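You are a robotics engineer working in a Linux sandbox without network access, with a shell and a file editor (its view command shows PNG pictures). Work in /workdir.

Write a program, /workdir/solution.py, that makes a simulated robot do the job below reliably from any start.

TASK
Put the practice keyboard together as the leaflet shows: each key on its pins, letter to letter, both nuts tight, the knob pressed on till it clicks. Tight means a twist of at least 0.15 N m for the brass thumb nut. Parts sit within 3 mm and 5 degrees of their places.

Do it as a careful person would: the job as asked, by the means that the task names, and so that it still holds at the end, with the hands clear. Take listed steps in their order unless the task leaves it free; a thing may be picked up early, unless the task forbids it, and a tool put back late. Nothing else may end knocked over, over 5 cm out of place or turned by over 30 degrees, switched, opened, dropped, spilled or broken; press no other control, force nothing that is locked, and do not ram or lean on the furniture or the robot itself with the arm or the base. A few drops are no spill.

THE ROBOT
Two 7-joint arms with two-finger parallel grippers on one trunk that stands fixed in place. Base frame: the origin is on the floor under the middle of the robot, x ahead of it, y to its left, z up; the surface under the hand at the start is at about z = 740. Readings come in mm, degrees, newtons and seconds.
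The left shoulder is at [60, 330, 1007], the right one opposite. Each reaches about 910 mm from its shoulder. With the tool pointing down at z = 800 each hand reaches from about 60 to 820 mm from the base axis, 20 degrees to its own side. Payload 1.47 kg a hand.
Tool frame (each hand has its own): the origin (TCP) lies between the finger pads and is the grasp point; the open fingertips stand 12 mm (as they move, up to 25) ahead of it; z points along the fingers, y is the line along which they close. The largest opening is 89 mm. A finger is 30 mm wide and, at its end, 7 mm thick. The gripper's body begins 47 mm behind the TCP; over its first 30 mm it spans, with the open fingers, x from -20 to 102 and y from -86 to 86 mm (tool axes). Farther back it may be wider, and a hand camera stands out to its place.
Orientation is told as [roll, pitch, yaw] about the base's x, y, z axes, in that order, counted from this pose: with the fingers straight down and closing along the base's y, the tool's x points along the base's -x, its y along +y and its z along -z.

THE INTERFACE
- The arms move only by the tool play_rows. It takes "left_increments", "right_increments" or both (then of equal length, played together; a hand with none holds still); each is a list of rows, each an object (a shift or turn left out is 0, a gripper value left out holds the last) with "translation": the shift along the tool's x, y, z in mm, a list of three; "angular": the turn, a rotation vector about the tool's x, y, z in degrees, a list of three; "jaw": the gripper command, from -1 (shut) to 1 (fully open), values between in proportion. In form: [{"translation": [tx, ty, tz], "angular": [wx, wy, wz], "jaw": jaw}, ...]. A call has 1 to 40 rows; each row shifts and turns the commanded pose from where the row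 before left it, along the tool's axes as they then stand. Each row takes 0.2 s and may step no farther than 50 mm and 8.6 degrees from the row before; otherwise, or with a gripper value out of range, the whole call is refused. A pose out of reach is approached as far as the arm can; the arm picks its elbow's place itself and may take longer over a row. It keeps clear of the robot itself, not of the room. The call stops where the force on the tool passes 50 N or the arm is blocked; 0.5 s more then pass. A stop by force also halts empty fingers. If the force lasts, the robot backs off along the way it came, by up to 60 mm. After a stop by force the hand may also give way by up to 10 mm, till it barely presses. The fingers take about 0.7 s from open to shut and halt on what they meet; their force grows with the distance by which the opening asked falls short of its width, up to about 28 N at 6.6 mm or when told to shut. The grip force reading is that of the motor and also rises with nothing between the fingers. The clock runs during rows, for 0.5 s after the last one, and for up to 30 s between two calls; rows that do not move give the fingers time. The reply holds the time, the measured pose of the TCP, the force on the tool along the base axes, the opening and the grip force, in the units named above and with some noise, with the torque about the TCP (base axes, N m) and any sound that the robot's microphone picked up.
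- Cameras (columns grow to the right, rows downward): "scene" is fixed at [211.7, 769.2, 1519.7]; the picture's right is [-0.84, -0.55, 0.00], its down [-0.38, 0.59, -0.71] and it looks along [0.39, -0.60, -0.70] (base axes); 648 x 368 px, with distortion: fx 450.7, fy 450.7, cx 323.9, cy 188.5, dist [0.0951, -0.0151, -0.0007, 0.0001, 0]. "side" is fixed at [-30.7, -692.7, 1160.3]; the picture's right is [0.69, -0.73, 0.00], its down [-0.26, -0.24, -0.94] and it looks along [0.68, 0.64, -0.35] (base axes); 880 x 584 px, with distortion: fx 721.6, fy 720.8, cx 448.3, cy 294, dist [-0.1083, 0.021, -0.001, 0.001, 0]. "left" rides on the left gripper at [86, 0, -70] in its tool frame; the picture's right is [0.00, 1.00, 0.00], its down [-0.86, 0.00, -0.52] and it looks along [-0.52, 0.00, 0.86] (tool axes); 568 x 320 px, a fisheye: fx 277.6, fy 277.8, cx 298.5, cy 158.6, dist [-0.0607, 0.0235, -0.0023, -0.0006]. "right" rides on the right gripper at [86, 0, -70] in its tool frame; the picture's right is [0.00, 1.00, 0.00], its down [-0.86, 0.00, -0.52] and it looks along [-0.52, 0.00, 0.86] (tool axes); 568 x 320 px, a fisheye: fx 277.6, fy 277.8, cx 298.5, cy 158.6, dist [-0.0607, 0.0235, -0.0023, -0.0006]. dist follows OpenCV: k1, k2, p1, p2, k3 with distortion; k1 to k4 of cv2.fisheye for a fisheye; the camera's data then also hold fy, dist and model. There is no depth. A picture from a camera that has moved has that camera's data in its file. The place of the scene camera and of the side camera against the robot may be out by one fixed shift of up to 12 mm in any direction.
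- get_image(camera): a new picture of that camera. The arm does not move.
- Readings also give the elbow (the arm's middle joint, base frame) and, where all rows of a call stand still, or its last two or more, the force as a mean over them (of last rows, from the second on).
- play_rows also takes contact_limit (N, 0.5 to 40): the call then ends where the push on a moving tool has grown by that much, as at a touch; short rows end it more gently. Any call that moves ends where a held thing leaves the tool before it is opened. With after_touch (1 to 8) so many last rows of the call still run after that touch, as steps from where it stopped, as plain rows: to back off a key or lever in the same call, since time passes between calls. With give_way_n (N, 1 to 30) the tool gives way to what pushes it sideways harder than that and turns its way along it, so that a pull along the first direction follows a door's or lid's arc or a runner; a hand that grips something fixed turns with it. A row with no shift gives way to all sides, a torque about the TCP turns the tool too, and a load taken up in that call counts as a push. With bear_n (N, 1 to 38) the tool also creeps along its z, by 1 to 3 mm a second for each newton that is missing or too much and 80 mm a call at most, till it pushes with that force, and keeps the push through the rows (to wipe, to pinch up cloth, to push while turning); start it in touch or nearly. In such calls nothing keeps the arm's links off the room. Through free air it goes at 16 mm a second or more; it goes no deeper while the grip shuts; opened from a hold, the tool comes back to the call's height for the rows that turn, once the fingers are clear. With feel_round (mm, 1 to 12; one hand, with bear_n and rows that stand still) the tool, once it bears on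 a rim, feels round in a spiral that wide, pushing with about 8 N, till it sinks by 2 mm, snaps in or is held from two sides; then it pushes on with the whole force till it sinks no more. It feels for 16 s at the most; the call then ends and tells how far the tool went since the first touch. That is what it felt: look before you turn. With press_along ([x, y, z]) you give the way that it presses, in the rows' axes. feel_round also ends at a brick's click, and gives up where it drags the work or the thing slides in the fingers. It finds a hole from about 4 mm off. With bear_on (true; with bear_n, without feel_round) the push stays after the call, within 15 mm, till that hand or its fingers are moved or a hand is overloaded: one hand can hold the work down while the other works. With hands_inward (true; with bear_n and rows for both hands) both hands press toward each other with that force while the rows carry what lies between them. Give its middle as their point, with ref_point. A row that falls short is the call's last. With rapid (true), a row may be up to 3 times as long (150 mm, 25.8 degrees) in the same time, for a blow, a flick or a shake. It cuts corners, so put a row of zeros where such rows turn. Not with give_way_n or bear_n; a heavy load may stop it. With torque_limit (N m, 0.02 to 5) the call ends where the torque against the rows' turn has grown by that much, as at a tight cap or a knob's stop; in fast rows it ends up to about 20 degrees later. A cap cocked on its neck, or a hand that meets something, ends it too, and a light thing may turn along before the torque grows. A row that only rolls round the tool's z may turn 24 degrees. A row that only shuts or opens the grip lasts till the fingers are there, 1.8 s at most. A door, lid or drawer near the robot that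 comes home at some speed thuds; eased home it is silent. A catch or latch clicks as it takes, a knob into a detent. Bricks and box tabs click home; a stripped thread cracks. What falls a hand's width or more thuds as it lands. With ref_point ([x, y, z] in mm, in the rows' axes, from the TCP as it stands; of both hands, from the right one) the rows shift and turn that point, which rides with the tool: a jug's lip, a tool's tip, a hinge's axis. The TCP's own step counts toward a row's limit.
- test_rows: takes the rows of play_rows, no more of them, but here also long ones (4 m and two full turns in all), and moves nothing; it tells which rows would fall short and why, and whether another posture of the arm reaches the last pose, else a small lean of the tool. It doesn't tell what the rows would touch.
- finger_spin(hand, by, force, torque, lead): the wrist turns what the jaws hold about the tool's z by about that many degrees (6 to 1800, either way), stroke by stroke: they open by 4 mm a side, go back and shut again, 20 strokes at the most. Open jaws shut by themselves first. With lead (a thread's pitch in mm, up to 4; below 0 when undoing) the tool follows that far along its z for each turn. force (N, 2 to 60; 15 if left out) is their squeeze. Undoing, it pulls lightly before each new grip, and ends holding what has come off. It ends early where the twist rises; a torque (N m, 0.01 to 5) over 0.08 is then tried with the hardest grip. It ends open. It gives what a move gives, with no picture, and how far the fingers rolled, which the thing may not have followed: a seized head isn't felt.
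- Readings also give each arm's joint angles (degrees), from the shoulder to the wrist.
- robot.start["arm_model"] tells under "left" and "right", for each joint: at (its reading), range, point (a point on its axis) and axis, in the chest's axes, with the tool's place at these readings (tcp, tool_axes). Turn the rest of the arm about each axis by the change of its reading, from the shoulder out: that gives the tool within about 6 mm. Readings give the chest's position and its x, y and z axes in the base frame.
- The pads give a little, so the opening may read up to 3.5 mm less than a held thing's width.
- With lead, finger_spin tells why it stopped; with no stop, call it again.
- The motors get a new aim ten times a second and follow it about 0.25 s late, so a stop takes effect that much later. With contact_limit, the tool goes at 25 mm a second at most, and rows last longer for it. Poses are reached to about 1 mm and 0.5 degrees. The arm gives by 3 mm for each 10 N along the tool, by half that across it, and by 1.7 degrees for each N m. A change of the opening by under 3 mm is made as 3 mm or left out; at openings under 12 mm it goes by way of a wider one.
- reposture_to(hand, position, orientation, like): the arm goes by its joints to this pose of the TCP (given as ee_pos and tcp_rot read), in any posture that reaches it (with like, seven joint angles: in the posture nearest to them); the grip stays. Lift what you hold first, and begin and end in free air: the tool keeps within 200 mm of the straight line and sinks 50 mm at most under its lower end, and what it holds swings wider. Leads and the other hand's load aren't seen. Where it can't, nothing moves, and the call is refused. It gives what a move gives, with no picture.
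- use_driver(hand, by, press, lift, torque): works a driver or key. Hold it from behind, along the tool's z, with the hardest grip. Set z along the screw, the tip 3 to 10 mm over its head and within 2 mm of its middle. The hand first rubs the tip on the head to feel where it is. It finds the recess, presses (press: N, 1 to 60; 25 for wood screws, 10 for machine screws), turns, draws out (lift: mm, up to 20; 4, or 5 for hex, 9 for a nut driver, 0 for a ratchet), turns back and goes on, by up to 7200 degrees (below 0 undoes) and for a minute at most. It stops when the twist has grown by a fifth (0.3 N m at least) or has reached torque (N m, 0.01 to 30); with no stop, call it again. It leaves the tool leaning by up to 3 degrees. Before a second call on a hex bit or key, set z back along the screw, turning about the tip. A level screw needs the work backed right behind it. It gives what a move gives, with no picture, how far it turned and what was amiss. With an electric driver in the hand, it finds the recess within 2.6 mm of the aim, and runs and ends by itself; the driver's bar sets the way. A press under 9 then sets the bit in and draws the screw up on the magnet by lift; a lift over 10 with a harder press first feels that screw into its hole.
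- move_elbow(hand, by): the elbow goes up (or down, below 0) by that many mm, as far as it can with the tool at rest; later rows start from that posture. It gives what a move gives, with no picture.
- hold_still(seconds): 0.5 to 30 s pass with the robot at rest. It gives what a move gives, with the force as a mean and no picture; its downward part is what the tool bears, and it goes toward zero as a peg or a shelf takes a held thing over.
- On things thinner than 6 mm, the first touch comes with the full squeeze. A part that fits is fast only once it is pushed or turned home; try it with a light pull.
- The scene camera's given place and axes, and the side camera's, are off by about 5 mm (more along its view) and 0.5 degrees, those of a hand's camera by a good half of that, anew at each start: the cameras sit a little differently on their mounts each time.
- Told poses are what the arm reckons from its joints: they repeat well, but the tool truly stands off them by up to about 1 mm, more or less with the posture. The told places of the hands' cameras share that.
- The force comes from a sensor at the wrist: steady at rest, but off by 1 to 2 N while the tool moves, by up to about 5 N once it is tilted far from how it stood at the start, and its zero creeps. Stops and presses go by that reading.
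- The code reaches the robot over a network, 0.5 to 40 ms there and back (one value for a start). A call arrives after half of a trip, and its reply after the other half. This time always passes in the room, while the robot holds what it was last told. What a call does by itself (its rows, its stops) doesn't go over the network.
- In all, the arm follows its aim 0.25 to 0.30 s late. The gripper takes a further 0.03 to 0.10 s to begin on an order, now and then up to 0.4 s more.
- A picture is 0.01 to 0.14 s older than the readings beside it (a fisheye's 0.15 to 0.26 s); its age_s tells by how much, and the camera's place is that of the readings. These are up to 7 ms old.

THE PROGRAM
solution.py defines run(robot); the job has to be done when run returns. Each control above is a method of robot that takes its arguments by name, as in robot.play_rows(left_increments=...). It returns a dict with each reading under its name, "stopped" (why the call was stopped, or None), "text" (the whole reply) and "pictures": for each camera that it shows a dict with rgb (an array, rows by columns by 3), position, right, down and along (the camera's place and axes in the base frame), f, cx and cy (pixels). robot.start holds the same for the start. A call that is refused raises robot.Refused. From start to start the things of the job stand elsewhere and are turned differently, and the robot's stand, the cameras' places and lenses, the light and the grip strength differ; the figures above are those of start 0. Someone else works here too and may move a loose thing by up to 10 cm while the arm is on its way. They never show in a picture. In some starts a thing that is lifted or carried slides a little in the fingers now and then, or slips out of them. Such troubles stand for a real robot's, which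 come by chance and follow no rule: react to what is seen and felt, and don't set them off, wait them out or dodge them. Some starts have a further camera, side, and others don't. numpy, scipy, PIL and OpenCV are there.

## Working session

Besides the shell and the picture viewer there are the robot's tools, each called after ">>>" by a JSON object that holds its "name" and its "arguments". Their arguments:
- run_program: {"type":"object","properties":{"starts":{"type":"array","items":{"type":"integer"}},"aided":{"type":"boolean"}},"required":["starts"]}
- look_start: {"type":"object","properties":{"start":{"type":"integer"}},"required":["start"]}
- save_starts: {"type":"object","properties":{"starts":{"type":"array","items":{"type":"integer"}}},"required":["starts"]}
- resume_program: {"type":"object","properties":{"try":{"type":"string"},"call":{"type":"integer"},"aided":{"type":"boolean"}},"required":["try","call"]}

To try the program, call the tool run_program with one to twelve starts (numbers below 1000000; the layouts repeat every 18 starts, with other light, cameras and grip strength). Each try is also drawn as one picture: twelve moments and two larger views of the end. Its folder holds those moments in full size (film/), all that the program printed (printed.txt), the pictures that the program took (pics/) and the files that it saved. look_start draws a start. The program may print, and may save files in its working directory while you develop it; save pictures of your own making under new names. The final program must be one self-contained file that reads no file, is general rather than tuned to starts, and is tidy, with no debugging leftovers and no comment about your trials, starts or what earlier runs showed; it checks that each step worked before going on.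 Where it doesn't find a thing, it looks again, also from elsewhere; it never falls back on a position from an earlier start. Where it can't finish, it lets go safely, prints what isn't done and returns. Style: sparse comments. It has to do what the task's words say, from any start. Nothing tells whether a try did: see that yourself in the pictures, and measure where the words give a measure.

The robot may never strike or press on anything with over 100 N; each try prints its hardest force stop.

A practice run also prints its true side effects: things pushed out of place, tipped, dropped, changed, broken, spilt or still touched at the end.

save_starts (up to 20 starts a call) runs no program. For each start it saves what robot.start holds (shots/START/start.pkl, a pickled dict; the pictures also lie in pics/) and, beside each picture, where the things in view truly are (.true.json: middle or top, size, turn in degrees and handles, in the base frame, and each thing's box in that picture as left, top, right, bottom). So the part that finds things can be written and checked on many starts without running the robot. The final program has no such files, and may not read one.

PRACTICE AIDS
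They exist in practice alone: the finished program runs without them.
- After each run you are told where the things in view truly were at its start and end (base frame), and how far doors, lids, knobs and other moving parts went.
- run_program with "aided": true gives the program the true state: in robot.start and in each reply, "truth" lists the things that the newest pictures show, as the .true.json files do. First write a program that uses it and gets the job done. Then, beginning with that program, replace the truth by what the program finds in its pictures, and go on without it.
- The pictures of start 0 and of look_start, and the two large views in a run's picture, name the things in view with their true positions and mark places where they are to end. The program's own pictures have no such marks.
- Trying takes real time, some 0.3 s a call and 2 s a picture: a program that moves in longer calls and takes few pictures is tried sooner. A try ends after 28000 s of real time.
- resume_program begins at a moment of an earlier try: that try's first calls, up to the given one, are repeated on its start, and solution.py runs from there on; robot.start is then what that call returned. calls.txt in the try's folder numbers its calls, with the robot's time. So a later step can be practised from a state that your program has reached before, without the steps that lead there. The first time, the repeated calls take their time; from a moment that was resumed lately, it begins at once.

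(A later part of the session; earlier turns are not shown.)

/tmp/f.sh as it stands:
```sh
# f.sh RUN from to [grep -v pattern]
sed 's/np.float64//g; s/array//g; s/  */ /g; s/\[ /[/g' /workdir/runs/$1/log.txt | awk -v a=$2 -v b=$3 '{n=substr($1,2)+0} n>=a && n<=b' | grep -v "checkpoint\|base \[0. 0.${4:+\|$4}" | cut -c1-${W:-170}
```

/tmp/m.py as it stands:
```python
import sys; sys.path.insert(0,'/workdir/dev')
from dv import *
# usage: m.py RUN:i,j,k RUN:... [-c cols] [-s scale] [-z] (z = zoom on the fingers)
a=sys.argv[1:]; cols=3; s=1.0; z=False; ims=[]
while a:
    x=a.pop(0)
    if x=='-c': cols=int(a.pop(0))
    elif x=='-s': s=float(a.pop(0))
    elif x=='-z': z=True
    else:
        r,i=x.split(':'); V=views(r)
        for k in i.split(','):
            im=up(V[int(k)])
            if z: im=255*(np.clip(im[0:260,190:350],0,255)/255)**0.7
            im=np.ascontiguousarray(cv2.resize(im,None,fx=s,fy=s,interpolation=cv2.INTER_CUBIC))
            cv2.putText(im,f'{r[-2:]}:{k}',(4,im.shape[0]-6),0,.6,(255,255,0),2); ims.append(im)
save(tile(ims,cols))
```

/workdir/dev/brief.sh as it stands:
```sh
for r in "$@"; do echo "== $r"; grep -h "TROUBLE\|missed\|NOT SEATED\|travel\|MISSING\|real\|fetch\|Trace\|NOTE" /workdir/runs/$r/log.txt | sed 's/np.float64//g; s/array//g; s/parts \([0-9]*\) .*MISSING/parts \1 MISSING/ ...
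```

>>> {"name": "run_program", "arguments": {"starts": [54,55,56,57,58,59,60,61,62,63,64,68]}}

```text
start 54: the program ran to its end; ended at 1135 s after 531 calls; force stops 0; side effects: none; picture: runs/017_start54/film.png
truly, at the start (base frame, mm): low c piano key middle [885.0, 386.0, 748.0], turned -158.0 degrees; black piano key middle [683.0, 232.0, 753.0], turned 113.0 degrees; note d piano key middle [497.0, -327.0, 748.0], turned -81.0 degrees; black piano key middle [476.0, 138.0, 753.0], turned -36.0 degrees; note e piano key middle [576.0, 349.0, 748.0], turned -94.0 degrees; note f piano key middle [768.0, -241.0, 748.0], turned 82.0 degrees; black piano key middle [684.0, -383.0, 753.0], turned -149.0 degrees; note g piano key middle [453.0, 291.0, 748.0], turned 90.0 degrees; black piano key middle [662.0, 419.0, 753.0], turned 77.0 degrees; note a piano key middle [572.0, -186.0, 748.0], turned -97.0 degrees; black piano key middle [751.0, -158.0, 753.0], turned -119.0 degrees; note b piano key middle [644.0, 514.0, 748.0], turned 71.0 degrees; high c piano key middle [710.0, 297.0, 748.0], turned -93.0 degrees; top panel middle [800.0, 43.0, 746.0], turned -84.0 degrees; brass thumb nut middle [884.0, -251.0, 748.0], turned 121.0 degrees; brass thumb nut middle [772.0, -297.0, 748.0], turned 18.0 degrees
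truly, at the end (base frame, mm): low c piano key middle [626.0, 100.0, 770.0], turned -89.0 degrees; black piano key middle [651.0, 62.0, 775.0], turned -90.0 degrees; note d piano key middle [626.0, 76.0, 770.0], turned -90.0 degrees; black piano key middle [651.0, 91.0, 775.0], turned -90.0 degrees; note e piano key middle [627.0, 52.0, 770.0], turned -90.0 degrees; note f piano key middle [627.0, 29.0, 770.0], turned -90.0 degrees; black piano key middle [652.0, -6.0, 775.0], turned -90.0 degrees; note g piano key middle [627.0, 5.0, 770.0], turned -90.0 degrees; black piano key middle [652.0, 21.0, 775.0], turned -90.0 degrees; note a piano key middle [627.0, -18.0, 770.0], turned -90.0 degrees; black piano key middle [652.0, -33.0, 775.0], turned -90.0 degrees; note b piano key middle [628.0, -41.0, 770.0], turned -90.0 degrees; high c piano key middle [628.0, -65.0, 770.0], turned -89.0 degrees; top panel middle [691.0, 43.0, 785.0], turned -90.0 degrees; brass thumb nut middle [691.0, 178.0, 799.0], turned -91.0 degrees; brass thumb nut middle [692.0, -94.0, 799.0], turned 21.0 degrees
The keyboard is together.

start 55: the program ran to its end; ended at 1089 s after 503 calls; force stops 0; side effects: none; picture: runs/017_start55/film.png
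truly, at the start (base frame, mm): low c piano key middle [752.0, 362.0, 748.0], turned -102.0 degrees; black piano key middle [529.0, 283.0, 753.0], turned -95.0 degrees; note d piano key middle [761.0, -261.0, 748.0], turned 131.0 degrees; black piano key middle [416.0, -296.0, 753.0], turned 134.0 degrees; note e piano key middle [514.0, 538.0, 748.0], turned -90.0 degrees; note f piano key middle [594.0, -246.0, 748.0], turned -70.0 degrees; black piano key middle [646.0, -353.0, 753.0], turned -163.0 degrees; note g piano key middle [466.0, 379.0, 748.0], turned 111.0 degrees; black piano key middle [643.0, 602.0, 753.0], turned 160.0 degrees; note a piano key middle [421.0, -18.0, 748.0], turned -156.0 degrees; black piano key middle [792.0, 14.0, 753.0], turned 179.0 degrees; note b piano key middle [768.0, 446.0, 748.0], turned -113.0 degrees; high c piano key middle [721.0, 305.0, 748.0], turned -87.0 degrees; top panel middle [723.0, 65.0, 746.0], turned -88.0 degrees; brass thumb nut middle [507.0, -125.0, 748.0], turned 42.0 degrees; brass thumb nut middle [423.0, -203.0, 748.0], turned 82.0 degrees
truly, at the end (base frame, mm): low c piano key middle [574.0, 148.0, 770.0], turned -90.0 degrees; black piano key middle [599.0, 138.0, 775.0], turned -90.0 degrees; note d piano key middle [574.0, 124.0, 770.0], turned -90.0 degrees; black piano key middle [599.0, 42.0, 775.0], turned -90.0 degrees; note e piano key middle [574.0, 100.0, 770.0], turned -90.0 degrees; note f piano key middle [574.0, 77.0, 770.0], turned -90.0 degrees; black piano key middle [599.0, 15.0, 775.0], turned -90.0 degrees; note g piano key middle [574.0, 54.0, 770.0], turned -90.0 degrees; black piano key middle [599.0, 69.0, 775.0], turned -90.0 degrees; note a piano key middle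 [574.0, 30.0, 770.0], turned -90.0 degrees; black piano key middle [599.0, 110.0, 775.0], turned -90.0 degrees; note b piano key middle [574.0, 7.0, 770.0], turned -90.0 degrees; high c piano key middle [574.0, -17.0, 770.0], turned -90.0 degrees; top panel middle [639.0, 89.0, 785.0], turned -90.0 degrees; brass thumb nut middle [638.0, -46.0, 799.0], turned 148.0 degrees; brass thumb nut middle [638.0, 226.0, 799.0], turned -139.0 degrees
The keyboard is together.

start 56: the program ran to its end; ended at 1080 s after 502 calls; force stops 0; side effects: none; picture: runs/017_start56/film.png
truly, at the start (base frame, mm): low c piano key middle [855.0, 506.0, 748.0], turned -109.0 degrees; black piano key middle [549.0, 573.0, 753.0], turned -87.0 degrees; note d piano key middle [606.0, -228.0, 748.0], turned 95.0 degrees; black piano key middle [733.0, -268.0, 753.0], turned -37.0 degrees; note e piano key middle [536.0, 494.0, 748.0], turned -76.0 degrees; note f piano key middle [848.0, -180.0, 748.0], turned -103.0 degrees; black piano key middle [431.0, -257.0, 753.0], turned 166.0 degrees; note g piano key middle [400.0, 385.0, 748.0], turned -79.0 degrees; black piano key middle [576.0, 378.0, 753.0], turned -57.0 degrees; note a piano key middle [352.0, 64.0, 748.0], turned 172.0 degrees; black piano key middle [576.0, -103.0, 753.0], turned 87.0 degrees; note b piano key middle [723.0, 415.0, 748.0], turned -93.0 degrees; high c piano key middle [380.0, 227.0, 748.0], turned 32.0 degrees; top panel middle [719.0, 194.0, 746.0], turned -87.0 degrees; brass thumb nut middle [765.0, -120.0, 748.0], turned 81.0 degrees; brass thumb nut middle [665.0, -138.0, 748.0], turned -54.0 degrees
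truly, at the end (base frame, mm): low c piano key middle [573.0, 197.0, 770.0], turned -91.0 degrees; black piano key middle [598.0, 117.0, 775.0], turned -90.0 degrees; note d piano key middle [573.0, 173.0, 770.0], turned -90.0 degrees; black piano key middle [598.0, 187.0, 775.0], turned -90.0 degrees; note e piano key middle [574.0, 149.0, 770.0], turned -90.0 degrees; note f piano key middle [573.0, 126.0, 770.0], turned -91.0 degrees; black piano key middle [598.0, 90.0, 775.0], turned -91.0 degrees; note g piano key middle [573.0, 103.0, 770.0], turned -91.0 degrees; black piano key middle [598.0, 159.0, 775.0], turned -90.0 degrees; note a piano key middle [574.0, 79.0, 770.0], turned -90.0 degrees; black piano key middle [598.0, 64.0, 775.0], turned -90.0 degrees; note b piano key middle [573.0, 56.0, 770.0], turned -90.0 degrees; high c piano key middle [573.0, 32.0, 770.0], turned -90.0 degrees; top panel middle [638.0, 138.0, 785.0], turned -90.0 degrees; brass thumb nut middle [638.0, 274.0, 799.0], turned -150.0 degrees; brass thumb nut middle [636.0, 2.0, 799.0], turned -53.0 degrees
The keyboard is together.

start 57: the program ran to its end; ended at 1021 s after 498 calls; force stops 0; side effects: none; picture: runs/017_start57/film.png
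truly, at the start (base frame, mm): low c piano key middle [685.0, 342.0, 748.0], turned -83.0 degrees; black piano key middle [539.0, 337.0, 753.0], turned -75.0 degrees; note d piano key middle [477.0, -148.0, 748.0], turned 69.0 degrees; black piano key middle [741.0, -321.0, 753.0], turned -138.0 degrees; note e piano key middle [511.0, 387.0, 748.0], turned -89.0 degrees; note f piano key middle [762.0, -154.0, 748.0], turned -71.0 degrees; black piano key middle [345.0, -188.0, 753.0], turned 31.0 degrees; note g piano key middle [370.0, 250.0, 748.0], turned 67.0 degrees; black piano key middle [572.0, 433.0, 753.0], turned -77.0 degrees; note a piano key middle [778.0, -235.0, 748.0], turned -94.0 degrees; black piano key middle [481.0, -318.0, 753.0], turned -102.0 degrees; note b piano key middle [832.0, 456.0, 748.0], turned 129.0 degrees; high c piano key middle [705.0, 295.0, 748.0], turned -90.0 degrees; top panel middle [740.0, 112.0, 746.0], turned -82.0 degrees; brass thumb nut middle [619.0, -206.0, 748.0], turned 20.0 degrees; brass thumb nut middle [706.0, -83.0, 748.0], turned 163.0 degrees
truly, at the end (base frame, mm): low c piano key middle [574.0, 149.0, 770.0], turned -89.0 degrees; black piano key middle [599.0, 139.0, 775.0], turned -90.0 degrees; note d piano key middle [574.0, 125.0, 770.0], turned -89.0 degrees; black piano key middle [600.0, 16.0, 775.0], turned -89.0 degrees; note e piano key middle [575.0, 101.0, 770.0], turned -90.0 degrees; note f piano key middle [575.0, 78.0, 770.0], turned -89.0 degrees; black piano key middle [600.0, 70.0, 775.0], turned -90.0 degrees; note g piano key middle [575.0, 55.0, 770.0], turned -90.0 degrees; black piano key middle [600.0, 111.0, 775.0], turned -89.0 degrees; note a piano key middle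 [576.0, 31.0, 770.0], turned -89.0 degrees; black piano key middle [600.0, 43.0, 775.0], turned -90.0 degrees; note b piano key middle [576.0, 7.0, 770.0], turned -90.0 degrees; high c piano key middle [576.0, -16.0, 770.0], turned -89.0 degrees; top panel middle [639.0, 91.0, 785.0], turned -89.0 degrees; brass thumb nut middle [638.0, 227.0, 799.0], turned 176.0 degrees; brass thumb nut middle [641.0, -45.0, 799.0], turned 153.0 degrees
The keyboard is together.

start 58: the program ran to its end; ended at 1009 s after 474 calls; force stops 0; side effects: none; picture: runs/017_start58/film.png
truly, at the start (base frame, mm): low c piano key middle [633.0, 381.0, 748.0], turned 110.0 degrees; black piano key middle [391.0, 141.0, 753.0], turned 103.0 degrees; note d piano key middle [747.0, -303.0, 748.0], turned -18.0 degrees; black piano key middle [382.0, -51.0, 753.0], turned 85.0 degrees; note e piano key middle [573.0, 492.0, 748.0], turned 77.0 degrees; note f piano key middle [585.0, -260.0, 748.0], turned -1.0 degrees; black piano key middle [450.0, -339.0, 753.0], turned -127.0 degrees; note g piano key middle [281.0, 275.0, 748.0], turned 100.0 degrees; black piano key middle [415.0, 426.0, 753.0], turned -5.0 degrees; note a piano key middle [442.0, -172.0, 748.0], turned 79.0 degrees; black piano key middle [637.0, -129.0, 753.0], turned -85.0 degrees; note b piano key middle [849.0, 352.0, 748.0], turned -35.0 degrees; high c piano key middle [642.0, 292.0, 748.0], turned -94.0 degrees; top panel middle [728.0, 87.0, 746.0], turned -83.0 degrees; brass thumb nut middle [613.0, -392.0, 748.0], turned 26.0 degrees; brass thumb nut middle [660.0, -192.0, 748.0], turned 158.0 degrees
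truly, at the end (base frame, mm): low c piano key middle [574.0, 147.0, 770.0], turned -90.0 degrees; black piano key middle [599.0, 109.0, 775.0], turned -90.0 degrees; note d piano key middle [574.0, 123.0, 770.0], turned -91.0 degrees; black piano key middle [598.0, 68.0, 775.0], turned -91.0 degrees; note e piano key middle [574.0, 100.0, 770.0], turned -91.0 degrees; note f piano key middle [574.0, 76.0, 770.0], turned -90.0 degrees; black piano key middle [599.0, 41.0, 775.0], turned -91.0 degrees; note g piano key middle [574.0, 53.0, 770.0], turned -91.0 degrees; black piano key middle [599.0, 137.0, 775.0], turned -91.0 degrees; note a piano key middle [573.0, 29.0, 770.0], turned -91.0 degrees; black piano key middle [598.0, 14.0, 775.0], turned -91.0 degrees; note b piano key middle [573.0, 6.0, 770.0], turned -90.0 degrees; high c piano key middle [573.0, -17.0, 770.0], turned -90.0 degrees; top panel middle [638.0, 88.0, 785.0], turned -90.0 degrees; brass thumb nut middle [639.0, 224.0, 799.0], turned -116.0 degrees; brass thumb nut middle [637.0, -48.0, 799.0], turned 144.0 degrees
The keyboard is together.

start 59: the program ran to its end; ended at 1037 s after 484 calls; force stops 0; side effects: none; picture: runs/017_start59/film.png
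truly, at the start (base frame, mm): low c piano key middle [607.0, 324.0, 748.0], turned 102.0 degrees; black piano key middle [440.0, 127.0, 753.0], turned 5.0 degrees; note d piano key middle [722.0, -278.0, 748.0], turned 171.0 degrees; black piano key middle [359.0, -69.0, 753.0], turned -77.0 degrees; note e piano key middle [716.0, 536.0, 748.0], turned 97.0 degrees; note f piano key middle [704.0, -161.0, 748.0], turned -94.0 degrees; black piano key middle [530.0, -297.0, 753.0], turned 102.0 degrees; note g piano key middle [328.0, 333.0, 748.0], turned -146.0 degrees; black piano key middle [444.0, 532.0, 753.0], turned -126.0 degrees; note a piano key middle [538.0, -217.0, 748.0], turned 59.0 degrees; black piano key middle [412.0, 36.0, 753.0], turned 106.0 degrees; note b piano key middle [540.0, 529.0, 748.0], turned 2.0 degrees; high c piano key middle [724.0, 391.0, 748.0], turned 96.0 degrees; top panel middle [710.0, 86.0, 746.0], turned -90.0 degrees; brass thumb nut middle [376.0, -256.0, 748.0], turned -59.0 degrees; brass thumb nut middle [533.0, -361.0, 748.0], turned -120.0 degrees
truly, at the end (base frame, mm): low c piano key middle [575.0, 148.0, 770.0], turned -90.0 degrees; black piano key middle [600.0, 110.0, 775.0], turned -90.0 degrees; note d piano key middle [575.0, 124.0, 770.0], turned -90.0 degrees; black piano key middle [600.0, 16.0, 775.0], turned -90.0 degrees; note e piano key middle [574.0, 101.0, 770.0], turned -90.0 degrees; note f piano key middle [575.0, 77.0, 770.0], turned -90.0 degrees; black piano key middle [600.0, 42.0, 775.0], turned -90.0 degrees; note g piano key middle [574.0, 54.0, 770.0], turned -90.0 degrees; black piano key middle [599.0, 138.0, 775.0], turned -90.0 degrees; note a piano key middle [575.0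, 30.0, 770.0], turned -90.0 degrees; black piano key middle [599.0, 69.0, 775.0], turned -90.0 degrees; note b piano key middle [575.0, 7.0, 770.0], turned -90.0 degrees; high c piano key middle [575.0, -17.0, 770.0], turned -90.0 degrees; top panel middle [638.0, 90.0, 785.0], turned -90.0 degrees; brass thumb nut middle [639.0, -47.0, 799.0], turned -58.0 degrees; brass thumb nut middle [639.0, 225.0, 799.0], turned 53.0 degrees
The keyboard is together.

start 60: the program ran to its end; ended at 1024 s after 481 calls; force stops 0; side effects: none; picture: runs/017_start60/film.png
truly, at the start (base frame, mm): low c piano key middle [751.0, 290.0, 748.0], turned -75.0 degrees; black piano key middle [634.0, 404.0, 753.0], turned -17.0 degrees; note d piano key middle [653.0, -324.0, 748.0], turned 97.0 degrees; black piano key middle [448.0, -136.0, 753.0], turned 4.0 degrees; note e piano key middle [552.0, 562.0, 748.0], turned 64.0 degrees; note f piano key middle [852.0, -321.0, 748.0], turned -33.0 degrees; black piano key middle [358.0, -139.0, 753.0], turned 52.0 degrees; note g piano key middle [517.0, 341.0, 748.0], turned -81.0 degrees; black piano key middle [760.0, 518.0, 753.0], turned -83.0 degrees; note a piano key middle [394.0, 19.0, 748.0], turned -137.0 degrees; black piano key middle [517.0, -159.0, 753.0], turned 180.0 degrees; note b piano key middle [792.0, 415.0, 748.0], turned -74.0 degrees; high c piano key middle [445.0, 475.0, 748.0], turned 97.0 degrees; top panel middle [770.0, 80.0, 746.0], turned -91.0 degrees; brass thumb nut middle [827.0, 71.0, 748.0], turned -171.0 degrees; brass thumb nut middle [682.0, -181.0, 748.0], turned 148.0 degrees
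truly, at the end (base frame, mm): low c piano key middle [623.0, 148.0, 770.0], turned -90.0 degrees; black piano key middle [648.0, 139.0, 775.0], turned -90.0 degrees; note d piano key middle [624.0, 125.0, 770.0], turned -89.0 degrees; black piano key middle [649.0, 70.0, 775.0], turned -89.0 degrees; note e piano key middle [624.0, 101.0, 770.0], turned -90.0 degrees; note f piano key middle [624.0, 78.0, 770.0], turned -89.0 degrees; black piano key middle [649.0, 43.0, 775.0], turned -89.0 degrees; note g piano key middle [624.0, 55.0, 770.0], turned -89.0 degrees; black piano key middle [649.0, 111.0, 775.0], turned -89.0 degrees; note a piano key middle [624.0, 31.0, 770.0], turned -89.0 degrees; black piano key middle [649.0, 16.0, 775.0], turned -90.0 degrees; note b piano key middle [625.0, 7.0, 770.0], turned -90.0 degrees; high c piano key middle [625.0, -16.0, 770.0], turned -90.0 degrees; top panel middle [688.0, 92.0, 785.0], turned -89.0 degrees; brass thumb nut middle [686.0, 227.0, 799.0], turned -48.0 degrees; brass thumb nut middle [690.0, -45.0, 799.0], turned 136.0 degrees
The keyboard is together.

start 61: the program ran to its end; ended at 1041 s after 505 calls; force stops 0; side effects: none; picture: runs/017_start61/film.png
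truly, at the start (base frame, mm): low c piano key middle [723.0, 284.0, 748.0], turned -89.0 degrees; black piano key middle [501.0, 237.0, 753.0], turned -83.0 degrees; note d piano key middle [770.0, -361.0, 748.0], turned -127.0 degrees; black piano key middle [377.0, 73.0, 753.0], turned -75.0 degrees; note e piano key middle [381.0, 428.0, 748.0], turned -120.0 degrees; note f piano key middle [698.0, -210.0, 748.0], turned -88.0 degrees; black piano key middle [482.0, -376.0, 753.0], turned -59.0 degrees; note g piano key middle [554.0, 358.0, 748.0], turned 122.0 degrees; black piano key middle [704.0, 493.0, 753.0], turned 39.0 degrees; note a piano key middle [576.0, -219.0, 748.0], turned 7.0 degrees; black piano key middle [692.0, -155.0, 753.0], turned -104.0 degrees; note b piano key middle [841.0, 350.0, 748.0], turned 84.0 degrees; high c piano key middle [703.0, 230.0, 748.0], turned -100.0 degrees; top panel middle [735.0, 30.0, 746.0], turned -88.0 degrees; brass thumb nut middle [511.0, -176.0, 748.0], turned 45.0 degrees; brass thumb nut middle [533.0, -440.0, 748.0], turned 3.0 degrees
truly, at the end (base frame, mm): low c piano key middle [575.0, 98.0, 770.0], turned -90.0 degrees; black piano key middle [599.0, 60.0, 775.0], turned -90.0 degrees; note d piano key middle [575.0, 75.0, 770.0], turned -90.0 degrees; black piano key middle [599.0, 89.0, 775.0], turned -90.0 degrees; note e piano key middle [574.0, 51.0, 770.0], turned -90.0 degrees; note f piano key middle [574.0, 27.0, 770.0], turned -90.0 degrees; black piano key middle [599.0, -8.0, 775.0], turned -90.0 degrees; note g piano key middle [574.0, 4.0, 770.0], turned -90.0 degrees; black piano key middle [599.0, 19.0, 775.0], turned -91.0 degrees; note a piano key middle [574.0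, -19.0, 770.0], turned -90.0 degrees; black piano key middle [599.0, -35.0, 775.0], turned -90.0 degrees; note b piano key middle [574.0, -43.0, 770.0], turned -90.0 degrees; high c piano key middle [574.0, -67.0, 770.0], turned -90.0 degrees; top panel middle [638.0, 39.0, 785.0], turned -90.0 degrees; brass thumb nut middle [638.0, -97.0, 799.0], turned 33.0 degrees; brass thumb nut middle [639.0, 175.0, 799.0], turned -159.0 degrees
The keyboard is together.

start 62: the program ran to its end; ended at 1226 s after 593 calls; force stops 0; side effects: none; picture: runs/017_start62/film.png
truly, at the start (base frame, mm): low c piano key middle [700.0, 353.0, 748.0], turned -91.0 degrees; black piano key middle [545.0, 282.0, 753.0], turned -93.0 degrees; note d piano key middle [433.0, -223.0, 748.0], turned -92.0 degrees; black piano key middle [879.0, -256.0, 753.0], turned -114.0 degrees; note e piano key middle [523.0, 422.0, 748.0], turned -67.0 degrees; note f piano key middle [706.0, -193.0, 748.0], turned 74.0 degrees; black piano key middle [459.0, -286.0, 753.0], turned -85.0 degrees; note g piano key middle [486.0, 340.0, 748.0], turned -83.0 degrees; black piano key middle [363.0, 201.0, 753.0], turned 147.0 degrees; note a piano key middle [504.0, -150.0, 748.0], turned -116.0 degrees; black piano key middle [609.0, -273.0, 753.0], turned -77.0 degrees; note b piano key middle [759.0, 409.0, 748.0], turned -85.0 degrees; high c piano key middle [696.0, 305.0, 748.0], turned -88.0 degrees; top panel middle [745.0, 59.0, 746.0], turned -93.0 degrees; brass thumb nut middle [403.0, 64.0, 748.0], turned -145.0 degrees; brass thumb nut middle [663.0, -338.0, 748.0], turned -179.0 degrees
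truly, at the end (base frame, mm): low c piano key middle [575.0, 149.0, 770.0], turned -90.0 degrees; black piano key middle [600.0, 112.0, 775.0], turned -90.0 degrees; note d piano key middle [575.0, 126.0, 770.0], turned -90.0 degrees; black piano key middle [600.0, 70.0, 775.0], turned -89.0 degrees; note e piano key middle [575.0, 102.0, 770.0], turned -90.0 degrees; note f piano key middle [575.0, 79.0, 770.0], turned -90.0 degrees; black piano key middle [600.0, 43.0, 775.0], turned -90.0 degrees; note g piano key middle [575.0, 55.0, 770.0], turned -90.0 degrees; black piano key middle [599.0, 140.0, 775.0], turned -89.0 degrees; note a piano key middle [576.0, 32.0, 770.0], turned -90.0 degrees; black piano key middle [600.0, 17.0, 775.0], turned -90.0 degrees; note b piano key middle [575.0, 8.0, 770.0], turned -90.0 degrees; high c piano key middle [575.0, -15.0, 770.0], turned -90.0 degrees; top panel middle [639.0, 92.0, 785.0], turned -89.0 degrees; brass thumb nut middle [640.0, -45.0, 799.0], turned 0.0 degrees; brass thumb nut middle [639.0, 227.0, 799.0], turned -7.0 degrees
The keyboard is together.

start 63: the program ran to its end; ended at 1036 s after 728 calls; force stops 0; side effects: none; picture: runs/017_start63/film.png
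truly, at the start (base frame, mm): low c piano key middle [592.0, 419.0, 748.0], turned -22.0 degrees; black piano key middle [432.0, 106.0, 753.0], turned -163.0 degrees; note d piano key middle [518.0, -222.0, 748.0], turned -85.0 degrees; black piano key middle [579.0, -153.0, 753.0], turned -109.0 degrees; note e piano key middle [493.0, 489.0, 748.0], turned -176.0 degrees; note f piano key middle [771.0, -228.0, 748.0], turned 89.0 degrees; black piano key middle [719.0, -359.0, 753.0], turned 61.0 degrees; note g piano key middle [367.0, 208.0, 748.0], turned -99.0 degrees; black piano key middle [684.0, 598.0, 753.0], turned -62.0 degrees; note a piano key middle [426.0, -158.0, 748.0], turned -77.0 degrees; black piano key middle [661.0, -254.0, 753.0], turned 2.0 degrees; note b piano key middle [749.0, 451.0, 748.0], turned -172.0 degrees; high c piano key middle [639.0, 308.0, 748.0], turned -97.0 degrees; top panel middle [715.0, 119.0, 746.0], turned -92.0 degrees; brass thumb nut middle [796.0, -297.0, 748.0], turned 98.0 degrees; brass thumb nut middle [735.0, -283.0, 748.0], turned 12.0 degrees
truly, at the end (base frame, mm): low c piano key middle [575.0, 148.0, 770.0], turned -90.0 degrees; black piano key middle [600.0, 110.0, 775.0], turned -90.0 degrees; note d piano key middle [575.0, 124.0, 770.0], turned -90.0 degrees; black piano key middle [600.0, 16.0, 775.0], turned -90.0 degrees; note e piano key middle [575.0, 102.0, 770.0], turned -90.0 degrees; note f piano key middle [575.0, 78.0, 770.0], turned -90.0 degrees; black piano key middle [599.0, 69.0, 775.0], turned -90.0 degrees; note g piano key middle [574.0, 54.0, 770.0], turned -90.0 degrees; black piano key middle [600.0, 139.0, 775.0], turned -90.0 degrees; note a piano key middle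 [575.0, 31.0, 770.0], turned -90.0 degrees; black piano key middle [600.0, 43.0, 775.0], turned -90.0 degrees; note b piano key middle [721.0, 448.0, 748.0], turned 3.0 degrees; high c piano key middle [639.0, 308.0, 748.0], turned -97.0 degrees; top panel middle [715.0, 119.0, 746.0], turned -92.0 degrees; brass thumb nut middle [796.0, -297.0, 748.0], turned 98.0 degrees; brass thumb nut middle [735.0, -283.0, 748.0], turned 12.0 degrees
Stopped: no B was found
Not fitted: 1 x B, 1 x high C, 1 x top panel, 2 x nut, 1 x knob

start 64: the program ran to its end; ended at 1097 s after 537 calls; force stops 0; side effects: none; picture: runs/017_start64/film.png
truly, at the start (base frame, mm): low c piano key middle [679.0, 340.0, 748.0], turned -92.0 degrees; black piano key middle [418.0, 348.0, 753.0], turned -81.0 degrees; note d piano key middle [467.0, -178.0, 748.0], turned 49.0 degrees; black piano key middle [395.0, -292.0, 753.0], turned -73.0 degrees; note e piano key middle [533.0, 402.0, 748.0], turned -89.0 degrees; note f piano key middle [801.0, -316.0, 748.0], turned -156.0 degrees; black piano key middle [609.0, -365.0, 753.0], turned -119.0 degrees; note g piano key middle [453.0, 555.0, 748.0], turned -134.0 degrees; black piano key middle [529.0, 301.0, 753.0], turned -89.0 degrees; note a piano key middle [425.0, 215.0, 748.0], turned -16.0 degrees; black piano key middle [418.0, -21.0, 753.0], turned 16.0 degrees; note b piano key middle [656.0, 478.0, 748.0], turned -68.0 degrees; high c piano key middle [696.0, 289.0, 748.0], turned -87.0 degrees; top panel middle [737.0, 102.0, 746.0], turned -100.0 degrees; brass thumb nut middle [628.0, -117.0, 748.0], turned -6.0 degrees; brass thumb nut middle [894.0, -157.0, 748.0], turned -14.0 degrees
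truly, at the end (base frame, mm): low c piano key middle [580.0, 143.0, 770.0], turned -85.0 degrees; black piano key middle [608.0, 107.0, 775.0], turned -85.0 degrees; note d piano key middle [582.0, 120.0, 770.0], turned -85.0 degrees; black piano key middle [611.0, 66.0, 775.0], turned -86.0 degrees; note e piano key middle [584.0, 96.0, 770.0], turned -86.0 degrees; note f piano key middle [585.0, 72.0, 770.0], turned -85.0 degrees; black piano key middle [615.0, 13.0, 775.0], turned -85.0 degrees; note g piano key middle [587.0, 50.0, 770.0], turned -85.0 degrees; black piano key middle [606.0, 136.0, 775.0], turned -86.0 degrees; note a piano key middle [589.0, 26.0, 770.0], turned -85.0 degrees; black piano key middle [613.0, 39.0, 775.0], turned -85.0 degrees; note b piano key middle [591.0, 2.0, 770.0], turned -85.0 degrees; high c piano key middle [593.0, -21.0, 770.0], turned -86.0 degrees; top panel middle [648.0, 90.0, 785.0], turned -85.0 degrees; brass thumb nut middle [659.0, -46.0, 799.0], turned 2.0 degrees; brass thumb nut middle [638.0, 226.0, 799.0], turned 148.0 degrees
The keyboard is together.

start 68: the program ran to its end; ended at 926 s after 554 calls; force stops 0; side effects: none; picture: runs/017_start68/film.png
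truly, at the start (base frame, mm): low c piano key middle [607.0, 387.0, 748.0], turned -21.0 degrees; black piano key middle [451.0, 434.0, 753.0], turned 150.0 degrees; note d piano key middle [474.0, -203.0, 748.0], turned -72.0 degrees; black piano key middle [378.0, 15.0, 753.0], turned 166.0 degrees; note e piano key middle [376.0, 164.0, 748.0], turned 8.0 degrees; note f piano key middle [795.0, -114.0, 748.0], turned -58.0 degrees; black piano key middle [602.0, -64.0, 753.0], turned -75.0 degrees; note g piano key middle [709.0, 376.0, 748.0], turned -11.0 degrees; black piano key middle [435.0, 542.0, 753.0], turned 123.0 degrees; note a piano key middle [473.0, -134.0, 748.0], turned 88.0 degrees; black piano key middle [516.0, -308.0, 753.0], turned -97.0 degrees; note b piano key middle [847.0, 471.0, 748.0], turned -102.0 degrees; high c piano key middle [641.0, 512.0, 748.0], turned -92.0 degrees; top panel middle [733.0, 105.0, 746.0], turned 95.0 degrees; brass thumb nut middle [711.0, -230.0, 748.0], turned -125.0 degrees; brass thumb nut middle [658.0, -224.0, 748.0], turned -2.0 degrees
truly, at the end (base frame, mm): low c piano key middle [607.0, 387.0, 748.0], turned -21.0 degrees; black piano key middle [464.0, 435.0, 746.0], turned -19.0 degrees; note d piano key middle [474.0, -203.0, 748.0], turned -72.0 degrees; black piano key middle [599.0, 66.0, 775.0], turned -90.0 degrees; note e piano key middle [376.0, 164.0, 748.0], turned 8.0 degrees; note f piano key middle [795.0, -114.0, 748.0], turned -58.0 degrees; black piano key middle [599.0, 93.0, 775.0], turned -90.0 degrees; note g piano key middle [709.0, 376.0, 748.0], turned -11.0 degrees; black piano key middle [600.0, 161.0, 775.0], turned -90.0 degrees; note a piano key middle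 [473.0, -134.0, 748.0], turned 88.0 degrees; black piano key middle [600.0, 119.0, 775.0], turned -90.0 degrees; note b piano key middle [847.0, 471.0, 748.0], turned -102.0 degrees; high c piano key middle [641.0, 512.0, 748.0], turned -92.0 degrees; top panel middle [733.0, 105.0, 746.0], turned 95.0 degrees; brass thumb nut middle [711.0, -230.0, 748.0], turned -125.0 degrees; brass thumb nut middle [658.0, -224.0, 748.0], turned -2.0 degrees
Stopped: no black key was found
Not fitted: 1 x black key, 1 x low C, 1 x D, 1 x E, 1 x F, 1 x G, 1 x A, 1 x B, 1 x high C, 1 x top panel, 2 x nut, 1 x knob
```

```bash
cd /workdir; sh dev/brief.sh 017_start63 017_start68 017_start64 | cut -c1-200
```

```text
== 017_start63
[114 173] travel right 169 3 [ 728.19 -363.8   838.66]
[121 187] travel right 158 3 [560.34  69.31 833.5 ]
[134 206] fetch black key left 39 [ 0.   25.   27.63] (-89.99999999999999, ([ 0., -0.])) [674. 552. 740.] -30
[243 361] fetch F right 35 [-5.04 -2.73 28.64] (89.99999999999999, ([-4.,  0.])) [ 602. -120.  740.] -90
[327 477] TROUBLE the left arm was stopped: stopped in row 5 (left hand): the held thing left the tool; the commanded pose is now the measured one [741.2 492.1 868.3]
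[339 495] parts 3 MISSING B
[370 536] parts 10 MISSING B
[402 579] parts 10 MISSING B
[402 579] TROUBLE no B was found [292.  348.3 937.1]
[435 624] parts 10 MISSING B
[467 666] parts 10 MISSING B
[467 666] TROUBLE no B was found [290.9 348.3 937.1]
[500 711] parts 10 MISSING B
[532 753] parts 10 MISSING B
[532 753] TROUBLE no B was found [291.6 347.3 937.5]
[565 800] parts 10 MISSING B
[597 845] parts 10 MISSING B
[597 845] TROUBLE no B was found [291.3 347.3 937.4]
[630 892] parts 10 MISSING B
[662 936] parts 10 MISSING B
[662 936] TROUBLE no B was found [291.7 347.4 938. ]
[695 982] parts 10 MISSING B
[727 1026] parts 10 MISSING B
[727 1026] TROUBLE no B was found [291.7 347.5 937.8]
[728 1036] real 1564.8836908340454 cpu 151.947729806
downs: 0.8 0.2 0.7 1.1 9.5 11.3 0.3 2.1 -0.5 0.2 -0.3 -0.1 0.0 
327 477.2 play_rows {'left_increments': 40}     0.0 22.3   stopped in row 5 (left hand): the held thing left the tool; the commanded pose is now the measured one
== 017_start68
[90 133] travel right 154 4 [ 504.39 -306.95  838.94]
[119 179] TROUBLE the left arm was stopped: stopped in row 4 (left hand): the held thing left the tool; the commanded pose is now the measured one [456.8 444.7 871.5]
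[131 196] parts 3 MISSING black key
[137 218] travel left 158 4 [777.08 446.66 937.48]
[162 250] parts 10 MISSING black key
[193 302] parts 10 MISSING black key
[213 355] TROUBLE no black key was found [557.8 161.4 851.7]
[225 368] parts 3 MISSING black key
[231 387] travel left 158 4 [777.3  446.93 937.48]
[256 417] parts 10 MISSING black key
[288 469] parts 10 MISSING black key
[288 469] TROUBLE no black key was found [291.8 398.7 937.8]
[297 497] travel left 158 4 [777.3  446.93 937.48]
[322 527] parts 10 MISSING black key
[354 576] parts 10 MISSING black key
[354 576] TROUBLE no black key was found [292.3 398.2 937.8]
[363 606] travel left 158 4 [777.3  446.93 937.48]
[388 635] parts 10 MISSING black key
[420 686] parts 10 MISSING black key
[420 686] TROUBLE no black key was found [291.3 398.5 937.7]
[429 716] travel left 158 4 [777.3  446.93 937.48]
[454 746] parts 10 MISSING black key
[487 798] parts 10 MISSING black key
[487 798] TROUBLE no black key was found [291.3 399.1 937.8]
[496 825] travel left 158 4 [777.3  446.93 937.48]
[521 854] parts 10 MISSING black key
[553 905] parts 10 MISSING black key
[553 905] TROUBLE no black key was found [291.9 399.2 937.6]
[554 926] real 1376.280049085617 cpu 266.040364719
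downs: 2.9 0.1 0.1 0.3 
119 178.9 play_rows {'left_increments': 40}     0.0 22.8   stopped in row 4 (left hand): the held thing left the tool; the commanded pose is now the measured one
== 017_start64
[51 67] travel right 164 4 [ 598.05 -359.74  838.86]
[114 187] fetch black key left 24 [ 0.   25.   27.63] (-89.99999999999999, ([ 0., -0.])) [386.  72. 740.] -150
[147 245] fetch black key left 19 [ 0.    5.   27.63] (-89.99999999999999, ([ 0., -0.])) [386. 312. 740.] -60
[178 291] fetch low C left 13 [-4.7  -4.   27.67] (-89.99999999999999, ([ 0., -0.])) [698. 384. 740.] -60
[255 422] fetch F right 49 [ -0.   -67.77  30.2 ] (89.99999999999999, ([12., -0.])) [ 506. -144.  740.] -120
[346 544] fetch B left 18 [ 5.04 -4.   27.65] (-89.99999999999999, ([ 0., -0.])) [650. 456. 740.] -60
[380 593] fetch high C left 16 [ 0.   -4.   27.63] (-89.99999999999999, ([ 0., -0.])) [674. 336. 740.] -60
[469 844] fetch nut right 97 [-10.28  -2.75  31.62] (-165.00000000000003, ([  9.32, -34.77])) [ 578. -120.  740.] 30
[469 844] travel right 118 4 [ 848.99 -171.62  819.99]
[537 1096] real 2291.4489810466766 cpu 49.672777798
downs: 0.2 6.6 -0.4 0.0 0.2 1.3 -0.5 0.1 7.6 0.1 6.3 0.1 0.4 7.1 0.5 1.0 10.8 8.5 0.3 5.6 5.7 0.8 
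531 1089.3 play_rows {'left_increments': 16, 'contact_limit': 32}     0.0 22.5   heard: snap | stopped in row 16 (left hand): the force on the tool changed by as much as was asked; the commanded pose 
```

```bash
cd /workdir; sh dev/brief.sh 017_start54 017_start55 017_start56 017_start57 017_start58 017_start59 017_start60 017_start61 017_start62 | grep -v "fetch" | cut -c1-220
```

```text
== 017_start54
[174 270] TROUBLE the left arm was stopped: stopped in row 4 (left hand): the held thing left the tool; the commanded pose is now the measured one [621.4 424.2 858.1]
[531 1135] real 2314.1864898204803 cpu 55.246297078
downs: -0.1 -0.1 0.3 0.8 4.6 1.5 -0.6 0.0 -0.1 1.0 -0.9 0.1 1.5 11.3 -0.6 5.6 7.6 8.1 10.7 7.5 
174 270.3 play_rows {'left_increments': 40}     0.0 22.5   stopped in row 4 (left hand): the held thing left the tool; the commanded pose is now the measured one
525 1126.9 play_rows {'left_increments': 10, 'contact_limit': 20}     0.0 22.6   heard: snap
== 017_start55
[151 239] travel right 194 3 [777.08 -49.76 821.29]
[158 251] travel right 173 4 [419.08 116.67 790.11]
[503 1089] real 2271.645131111145 cpu 46.534124936
downs: -0.1 0.1 0.7 0.6 0.5 2.0 -0.1 0.2 7.5 0.9 -0.3 -0.0 0.3 1.5 0.3 5.2 5.6 0.9 
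497 1082.6 play_rows {'left_increments': 16, 'contact_limit': 32}     0.0 21.7   heard: snap | stopped in row 16 (left hand): the force on the tool changed by as much as was asked; the commanded pose now lies on the row'
== 017_start56
[390 632] travel left 122 3 [720.7  153.66 824.52]
[438 839] travel right 285 4 [ 754.87 -124.94  828.75]
[446 857] travel right 125 2 [599.82 -96.58 785.32]
[502 1080] real 2186.9600582122803 cpu 48.349198638
downs: 0.0 0.0 0.1 0.2 0.6 1.5 -0.3 -0.2 -0.0 -0.1 1.4 0.2 7.3 2.6 -0.2 6.1 6.0 1.0 
496 1073.0 play_rows {'left_increments': 10, 'contact_limit': 20}     0.0 23.2   heard: snap | stopped in row 10 (left hand): the force on the tool changed by as much as was asked; the commanded pose now lies on the row'
== 017_start57
[498 1021] real 2159.3460919857025 cpu 47.024811664
downs: -0.2 0.4 0.6 0.9 0.5 1.6 -0.0 0.7 -0.2 -0.4 0.3 -0.2 2.2 0.2 5.7 6.0 8.4 10.7 1.8 
492 1014.7 play_rows {'left_increments': 10, 'contact_limit': 20}     0.0 23.0   heard: snap | stopped in row 10 (left hand): the force on the tool changed by as much as was asked; the commanded pose now lies on the row'
== 017_start58
[155 231] missed 0.0 0.0
[157 233] TROUBLE the fingers missed the low C [674.3 396.6 785.7]
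[189 292] travel right 261 3 [ 733.04 -344.66  833.45]
[197 308] travel right 290 4 [530.38 125.43 831.97]
[299 476] travel left 118 2 [814.19 325.17 822.88]
[474 1009] real 2062.192673921585 cpu 49.480612272
downs: 0.7 0.5 0.6 0.6 0.7 1.4 0.3 -0.2 -0.6 0.2 0.7 -0.8 0.3 0.0 5.1 6.2 8.0 10.7 8.4 
468 1001.9 play_rows {'left_increments': 10, 'contact_limit': 20}     0.0 21.6   heard: snap
== 017_start59
[292 464] missed 0.0 0.0
[294 466] TROUBLE the fingers missed the A [ 577.3 -239.4  786.9]
[347 553] travel left 208 4 [768.19 394.56 833.22]
[355 569] travel left 215 4 [528.74 -17.67 829.95]
[484 1036] real 2208.995349407196 cpu 47.557221235
downs: 0.6 0.1 0.4 0.7 -0.1 2.0 7.3 2.6 -0.1 0.1 6.6 0.3 1.0 -0.1 2.8 0.3 5.5 5.7 1.8 
478 1029.6 play_rows {'left_increments': 16, 'contact_limit': 32}     0.0 22.5   heard: snap | stopped in row 16 (left hand): the force on the tool changed by as much as was asked; the commanded pose now lies on the row'
== 017_start60
[481 1024] real 2079.8686928749084 cpu 45.358645728
downs: 4.8 0.4 0.8 0.2 0.4 5.8 1.2 -1.4 0.1 -0.4 -0.4 -0.4 -0.0 1.1 2.6 5.9 6.3 1.4 
475 1017.3 play_rows {'left_increments': 16, 'contact_limit': 32}     0.0 22.4   heard: snap
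== 017_start61
[338 527] travel left 104 3 [702.95 229.8  828.54]
[505 1041] real 2199.186707496643 cpu 44.775740188
downs: 0.2 0.4 0.6 1.0 0.6 1.3 0.9 0.4 -0.5 0.7 0.7 -0.2 1.3 10.4 10.3 11.3 -0.0 5.2 5.5 0.9 
499 1033.6 play_rows {'left_increments': 10, 'contact_limit': 20}     0.0 23.2   heard: snap | stopped in row 10 (left hand): the force on the tool changed by as much as was asked; the commanded pose now lies on the row'
== 017_start62
[184 309] TROUBLE the black key slipped [375.  121.7 791.1]
[446 702] missed 0.0 53.7
[448 704] TROUBLE the fingers missed the top panel [743.1  69.7 778.9]
[450 709] travel left 134 3 [764.22  59.15 937.48]
[459 722] travel left 105 4 [741.5   93.86 827.86]
[593 1226] real 2424.817704677582 cpu 69.454482389
downs: 0.5 0.4 0.0 0.4 0.2 2.9 7.1 -0.1 -0.4 7.7 -0.8 0.7 -0.4 0.3 1.3 1.4 5.7 5.6 1.3 
587 1219.2 play_rows {'left_increments': 10, 'contact_limit': 20}     0.0 22.8   heard: snap | stopped in row 10 (left hand): the force on the tool changed by as much as was asked; the commanded pose now lies on the row'
```

```bash
cd /workdir; W=150 sh /tmp/f.sh 017_start63 315 345; W=150 sh /tmp/f.sh 017_start68 105 135; grep -h "^\[[0-9]* [0-9]*\] cal" runs/017_start64/log.txt | cut -c1-200
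```

```text
[317 460] view 50 left
[317 460] base [-0.09 0.15 0.32 -0. -0. 0.04] 238 70 0 0.94 [0.05 0.06 0.02]
[317 460] seated A [0.04 -0.21 0.53 -0.11 -0.01 -0.07] 0.7 109 0.74 dot 24
[317 460] plan B [749.07 449.83 748.36] left 32 38.5
[320 470] elbow 12 [341.1 354.8 1100.9] [336.9 368. 1108.1] 73.2 77.2 [0.05 0.41 -0.5 -0.1 -0. -0.4 ] None
[322 471] view 51 left
[322 471] take B 0.91 0 [-0.29 0.3 0.42 -0. -0. -0.06]
[325 475] gripped 0.0 22.4 [-0.36 -0.1 0.31 0.1 0.1 0.32]
[327 477] TROUBLE the left arm was stopped: stopped in row 5 (left hand): the held thing left the tool; the commanded pose is now the measured one [74
[333 489] view 52 left
[336 492] view 53 left
[339 495] view 54 left
[339 495] parts 3 knob[424. 401.]0.88 nut[795. -297.]0.88 nut[734. -283.]0.87 top panel[714. 118.]0.68 high C[639. 307.]0.62 MISSING B
[342 504] view 55 left
[345 508] view 56 left
[105 156] down 0.1 [-0.75 -0.2 -0.1 -0. -0.1 -0.04] [0.2 0.2 0.7 0.05 0. 0. ]
[110 161] view 24 right
[110 161] base [-0.11 0.22 -0.19 -0. 0. 0.01] 128 70 0 0.97 [0.04 0.03 0.02]
[110 161] seated black [0.22 0.25]
[110 161] plan black key [451.17 434.19 753.24] left 41 27.5
[114 173] view 25 left
[114 173] take black key 0.92 0 [-0.02 -0.54 -0. 0. -0. -0.14]
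[117 176] gripped 0.0 12.0 [-0.05 -0.52 0.17 0. 0. -0.11]
[119 179] TROUBLE the left arm was stopped: stopped in row 4 (left hand): the held thing left the tool; the commanded pose is now the measured one [45
[125 190] view 26 left
[128 193] view 27 left
[131 196] view 28 left
[131 196] parts 3 black key[436. 542.]1.18 low C[607. 387.]0.99 high C[641. 512.]0.99 E[377. 164.]0.98 G[709. 376.]0.98 B[847. 472.]0.98 A[472. -135.]
[134 214] view 29 left
[10 15] cal [-0.56 -0.6   4.13 -0.14 -0.16  0.34  1.52  2.5  -0.01 -0.45] [573.74  87.57 739.99] -90.35 0.97
[38 52] cal [-4.58  1.4   5.87 -0.43  0.14  0.52  3.89  6.34 -0.01 -0.42] [574.11  86.11 739.99] -90.36 0.98
```

```bash
cd /workdir; python3 /tmp/m.py -c 3 -s 1.0 017_start63:51,52,53,54 017_start68:25,26,27,28,29; W=130 sh /tmp/f.sh 017_start64 380 537 | grep -v view | awk '/base|down|spun|caught|TROUBLE|take|seated/' | cut -c1-130
```

```text
[380 593] base [0.2 0.07 0.15 -0. -0. -0. ] 261 70 0 0.94 [0.05 0.05 0.02]
[380 593] seated B [0.55 -0.73 0.44 -0.18 0.03 -0.05] 1.1 135 0.92 dot 22
[383 601] take high C 0.95 0 [-0.03 0.51 0.84 -0. 0. -0.04]
[394 621] take high C 0.95 0 [-0.03 -0.18 0.19 -0. 0. -0.49]
[401 630] base [-0.01 0.03 0.43 -0. -0. -0.03] 282 42 0 0.97 [0.05 0.04 0.02]
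[404 635] down 1.0 [-0.25 -0.35 -0.99 -0. 0.1 -0.15] [-0.2 0.3 0.4 -0.08 -0.03 -0.02]
[409 639] base [0.12 0.13 0.14 -0. -0. 0.04] 288 70 0 0.97 [0.06 0.05 0.02]
[409 639] seated high C [-0.45 0.38 -0.45 0.11 -0.04 -0.06] 0.9 116 0.78 dot 24
[412 643] take top panel 0.97 0 [0.9 0.35 0.05 0. 0. 0.17]
[419 652] base [-0.37 -0.97 -0.09 -0. 0. 0.07] 137 32 0 0.92 [0.07 0.1 0.04]
[425 658] down 10.8 [-0.36 0.11 -10.76 -0.5 -0.4 -0.15] [-0.1 0.9 -1.1 -0.07 -0.06 0.05]
[431 663] down 8.5 [1.13 0.31 -8.45 0.3 0.8 0.45] [0.3 0.6 -0.6 -0.18 -0.05 -0.06]
[437 669] down 0.3 [-0.59 -0.5 -0.26 0.2 -0.1 0.15] [-0.2 0.6 -0.9 -0.05 -0.06 0.04]
[442 675] base [0.49 0.6 -0.2 -0. 0. -0.1 ] 317 70 0 0.99 [0.04 0.03 0.02]
[442 675] seated top panel [-0.05 -0.74 -0.61 0.24 0.1 -0.03] 1.3 139 0.5 dot 0
[446 682] take nut 0.89 0.55 [-0.61 -0.1 -0.16 0. 0. 0.86]
[453 691] base [1.22 1.49 0. 0. -0. 0.03] 0 0 74 0.99 [0.15 0.07 0.08]
[458 696] down 5.6 [0.11 -0.35 -5.57 -0.2 0.3 -0.38] [0.4 -0.2 1. 0. 0.1 0. ]
[461 700] caught 4.974460958172017 [-3.1 -0.8 -1. 0.02 0.17 -0.03]
[462 760] spun [-0.03 0.65 -3. 0.29 -0.36 -50.08] 35.6 None [':', '1090.0', 'strokes:', '7']
[463 835] spun [-0.29 0.81 -1.4 -1.32 0.91 139.01] 35.6 the twist at the wrist rose to the torque asked for [':', '952.0', 'stroke
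[469 844] base [0.87 -0.01 -0.01 0. -0. -0.94] 30 0 0 1.0 [0.44 0.13 0.26]
[469 844] base [0.87 -0.01 -0.01 0. -0. -0.94] 30 0 0 1.0 [0.44 0.13 0.26]
[469 844] base [-0.08 0.48 0. 0. -0. -0.04] 27 0 114 0.96 [0.13 0.05 0.05]
[469 844] seated nut [0.28 0.03 -0.5 -0. -0. -0. ] 0.6 50 0.81 dot 0
[474 861] take nut 0.83 0.84 [0.21 1.28 -0.01 -0. 0. 0. ]
[487 884] take nut 0.92 0.55 [0.07 0.37 -0.18 0. -0. 0.35]
[494 894] base [0. -1.82 0. 0. 0. 0.47] 0 4 0 0.8 [3. 1.82 0.79]
[494 894] base [0. -1.81 0. 0. 0. 0.47] 0 4 0 0.8 [3. 1.82 0.79]
[494 894] base [3.05 7.75 0. 0. -0. 4.08] 0 0 43 0.51 [0.17 0.12 0.1 ]
[494 894] base [3.57 8.2 0. 0. -0. 4.57] 0 2 79 0.98 [0.15 0.07 0.06]
[499 902] down 5.7 [0.35 -0.44 -5.72 0.2 -0.2 -0.28] [-0.4 1.1 0.4 -0.18 -0.05 -0.02]
[502 906] caught 5.324408510790931 [0.1 1.5 0.6 -0.16 -0.08 -0.04]
[503 974] spun [0.41 0.3 -3.6 -0.59 0.29 50.45] 35.6 None [':', '1120.0', 'strokes:', '7']
[504 1047] spun [-0.42 0.45 -0.2 -0.67 -0.85 -156.15] 35.6 the twist at the wrist rose to the torque asked for [':', '927.0', 'str
[509 1056] base [-0.52 -0.86 -0.14 0. 0. 0.18] 50 20 0 1.0 [0.36 0.08 0.05]
[509 1056] seated nut [0.3 -0.46 0.45 0. 0. -0. ] 0.7 49 0.79 dot 0
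[512 1059] take knob 0.97 0.58 [-0.16 -0.01 0.07 0. 0. -0.79]
[519 1068] base [0.32 -0.44 0.44 -0. 0. -0.15] 27 70 0 0.92 [0.1 0.13 0.07]
[521 1071] down 0.8 [-0.07 -0.07 -0.78 0.1 -0. -0.02] [-1.1 0.8 1.8 -0.14 -0.09 -0.01]
[536 1094] base [0.02 0.52 0.05 -0. 0. 0.11] 309 70 0 0.97 [0.08 0.03 0.02]
[536 1094] seated knob [-0.52 0.26 0.29 0. 0. -0. ] 0.6 63 0.94 dot 0
```

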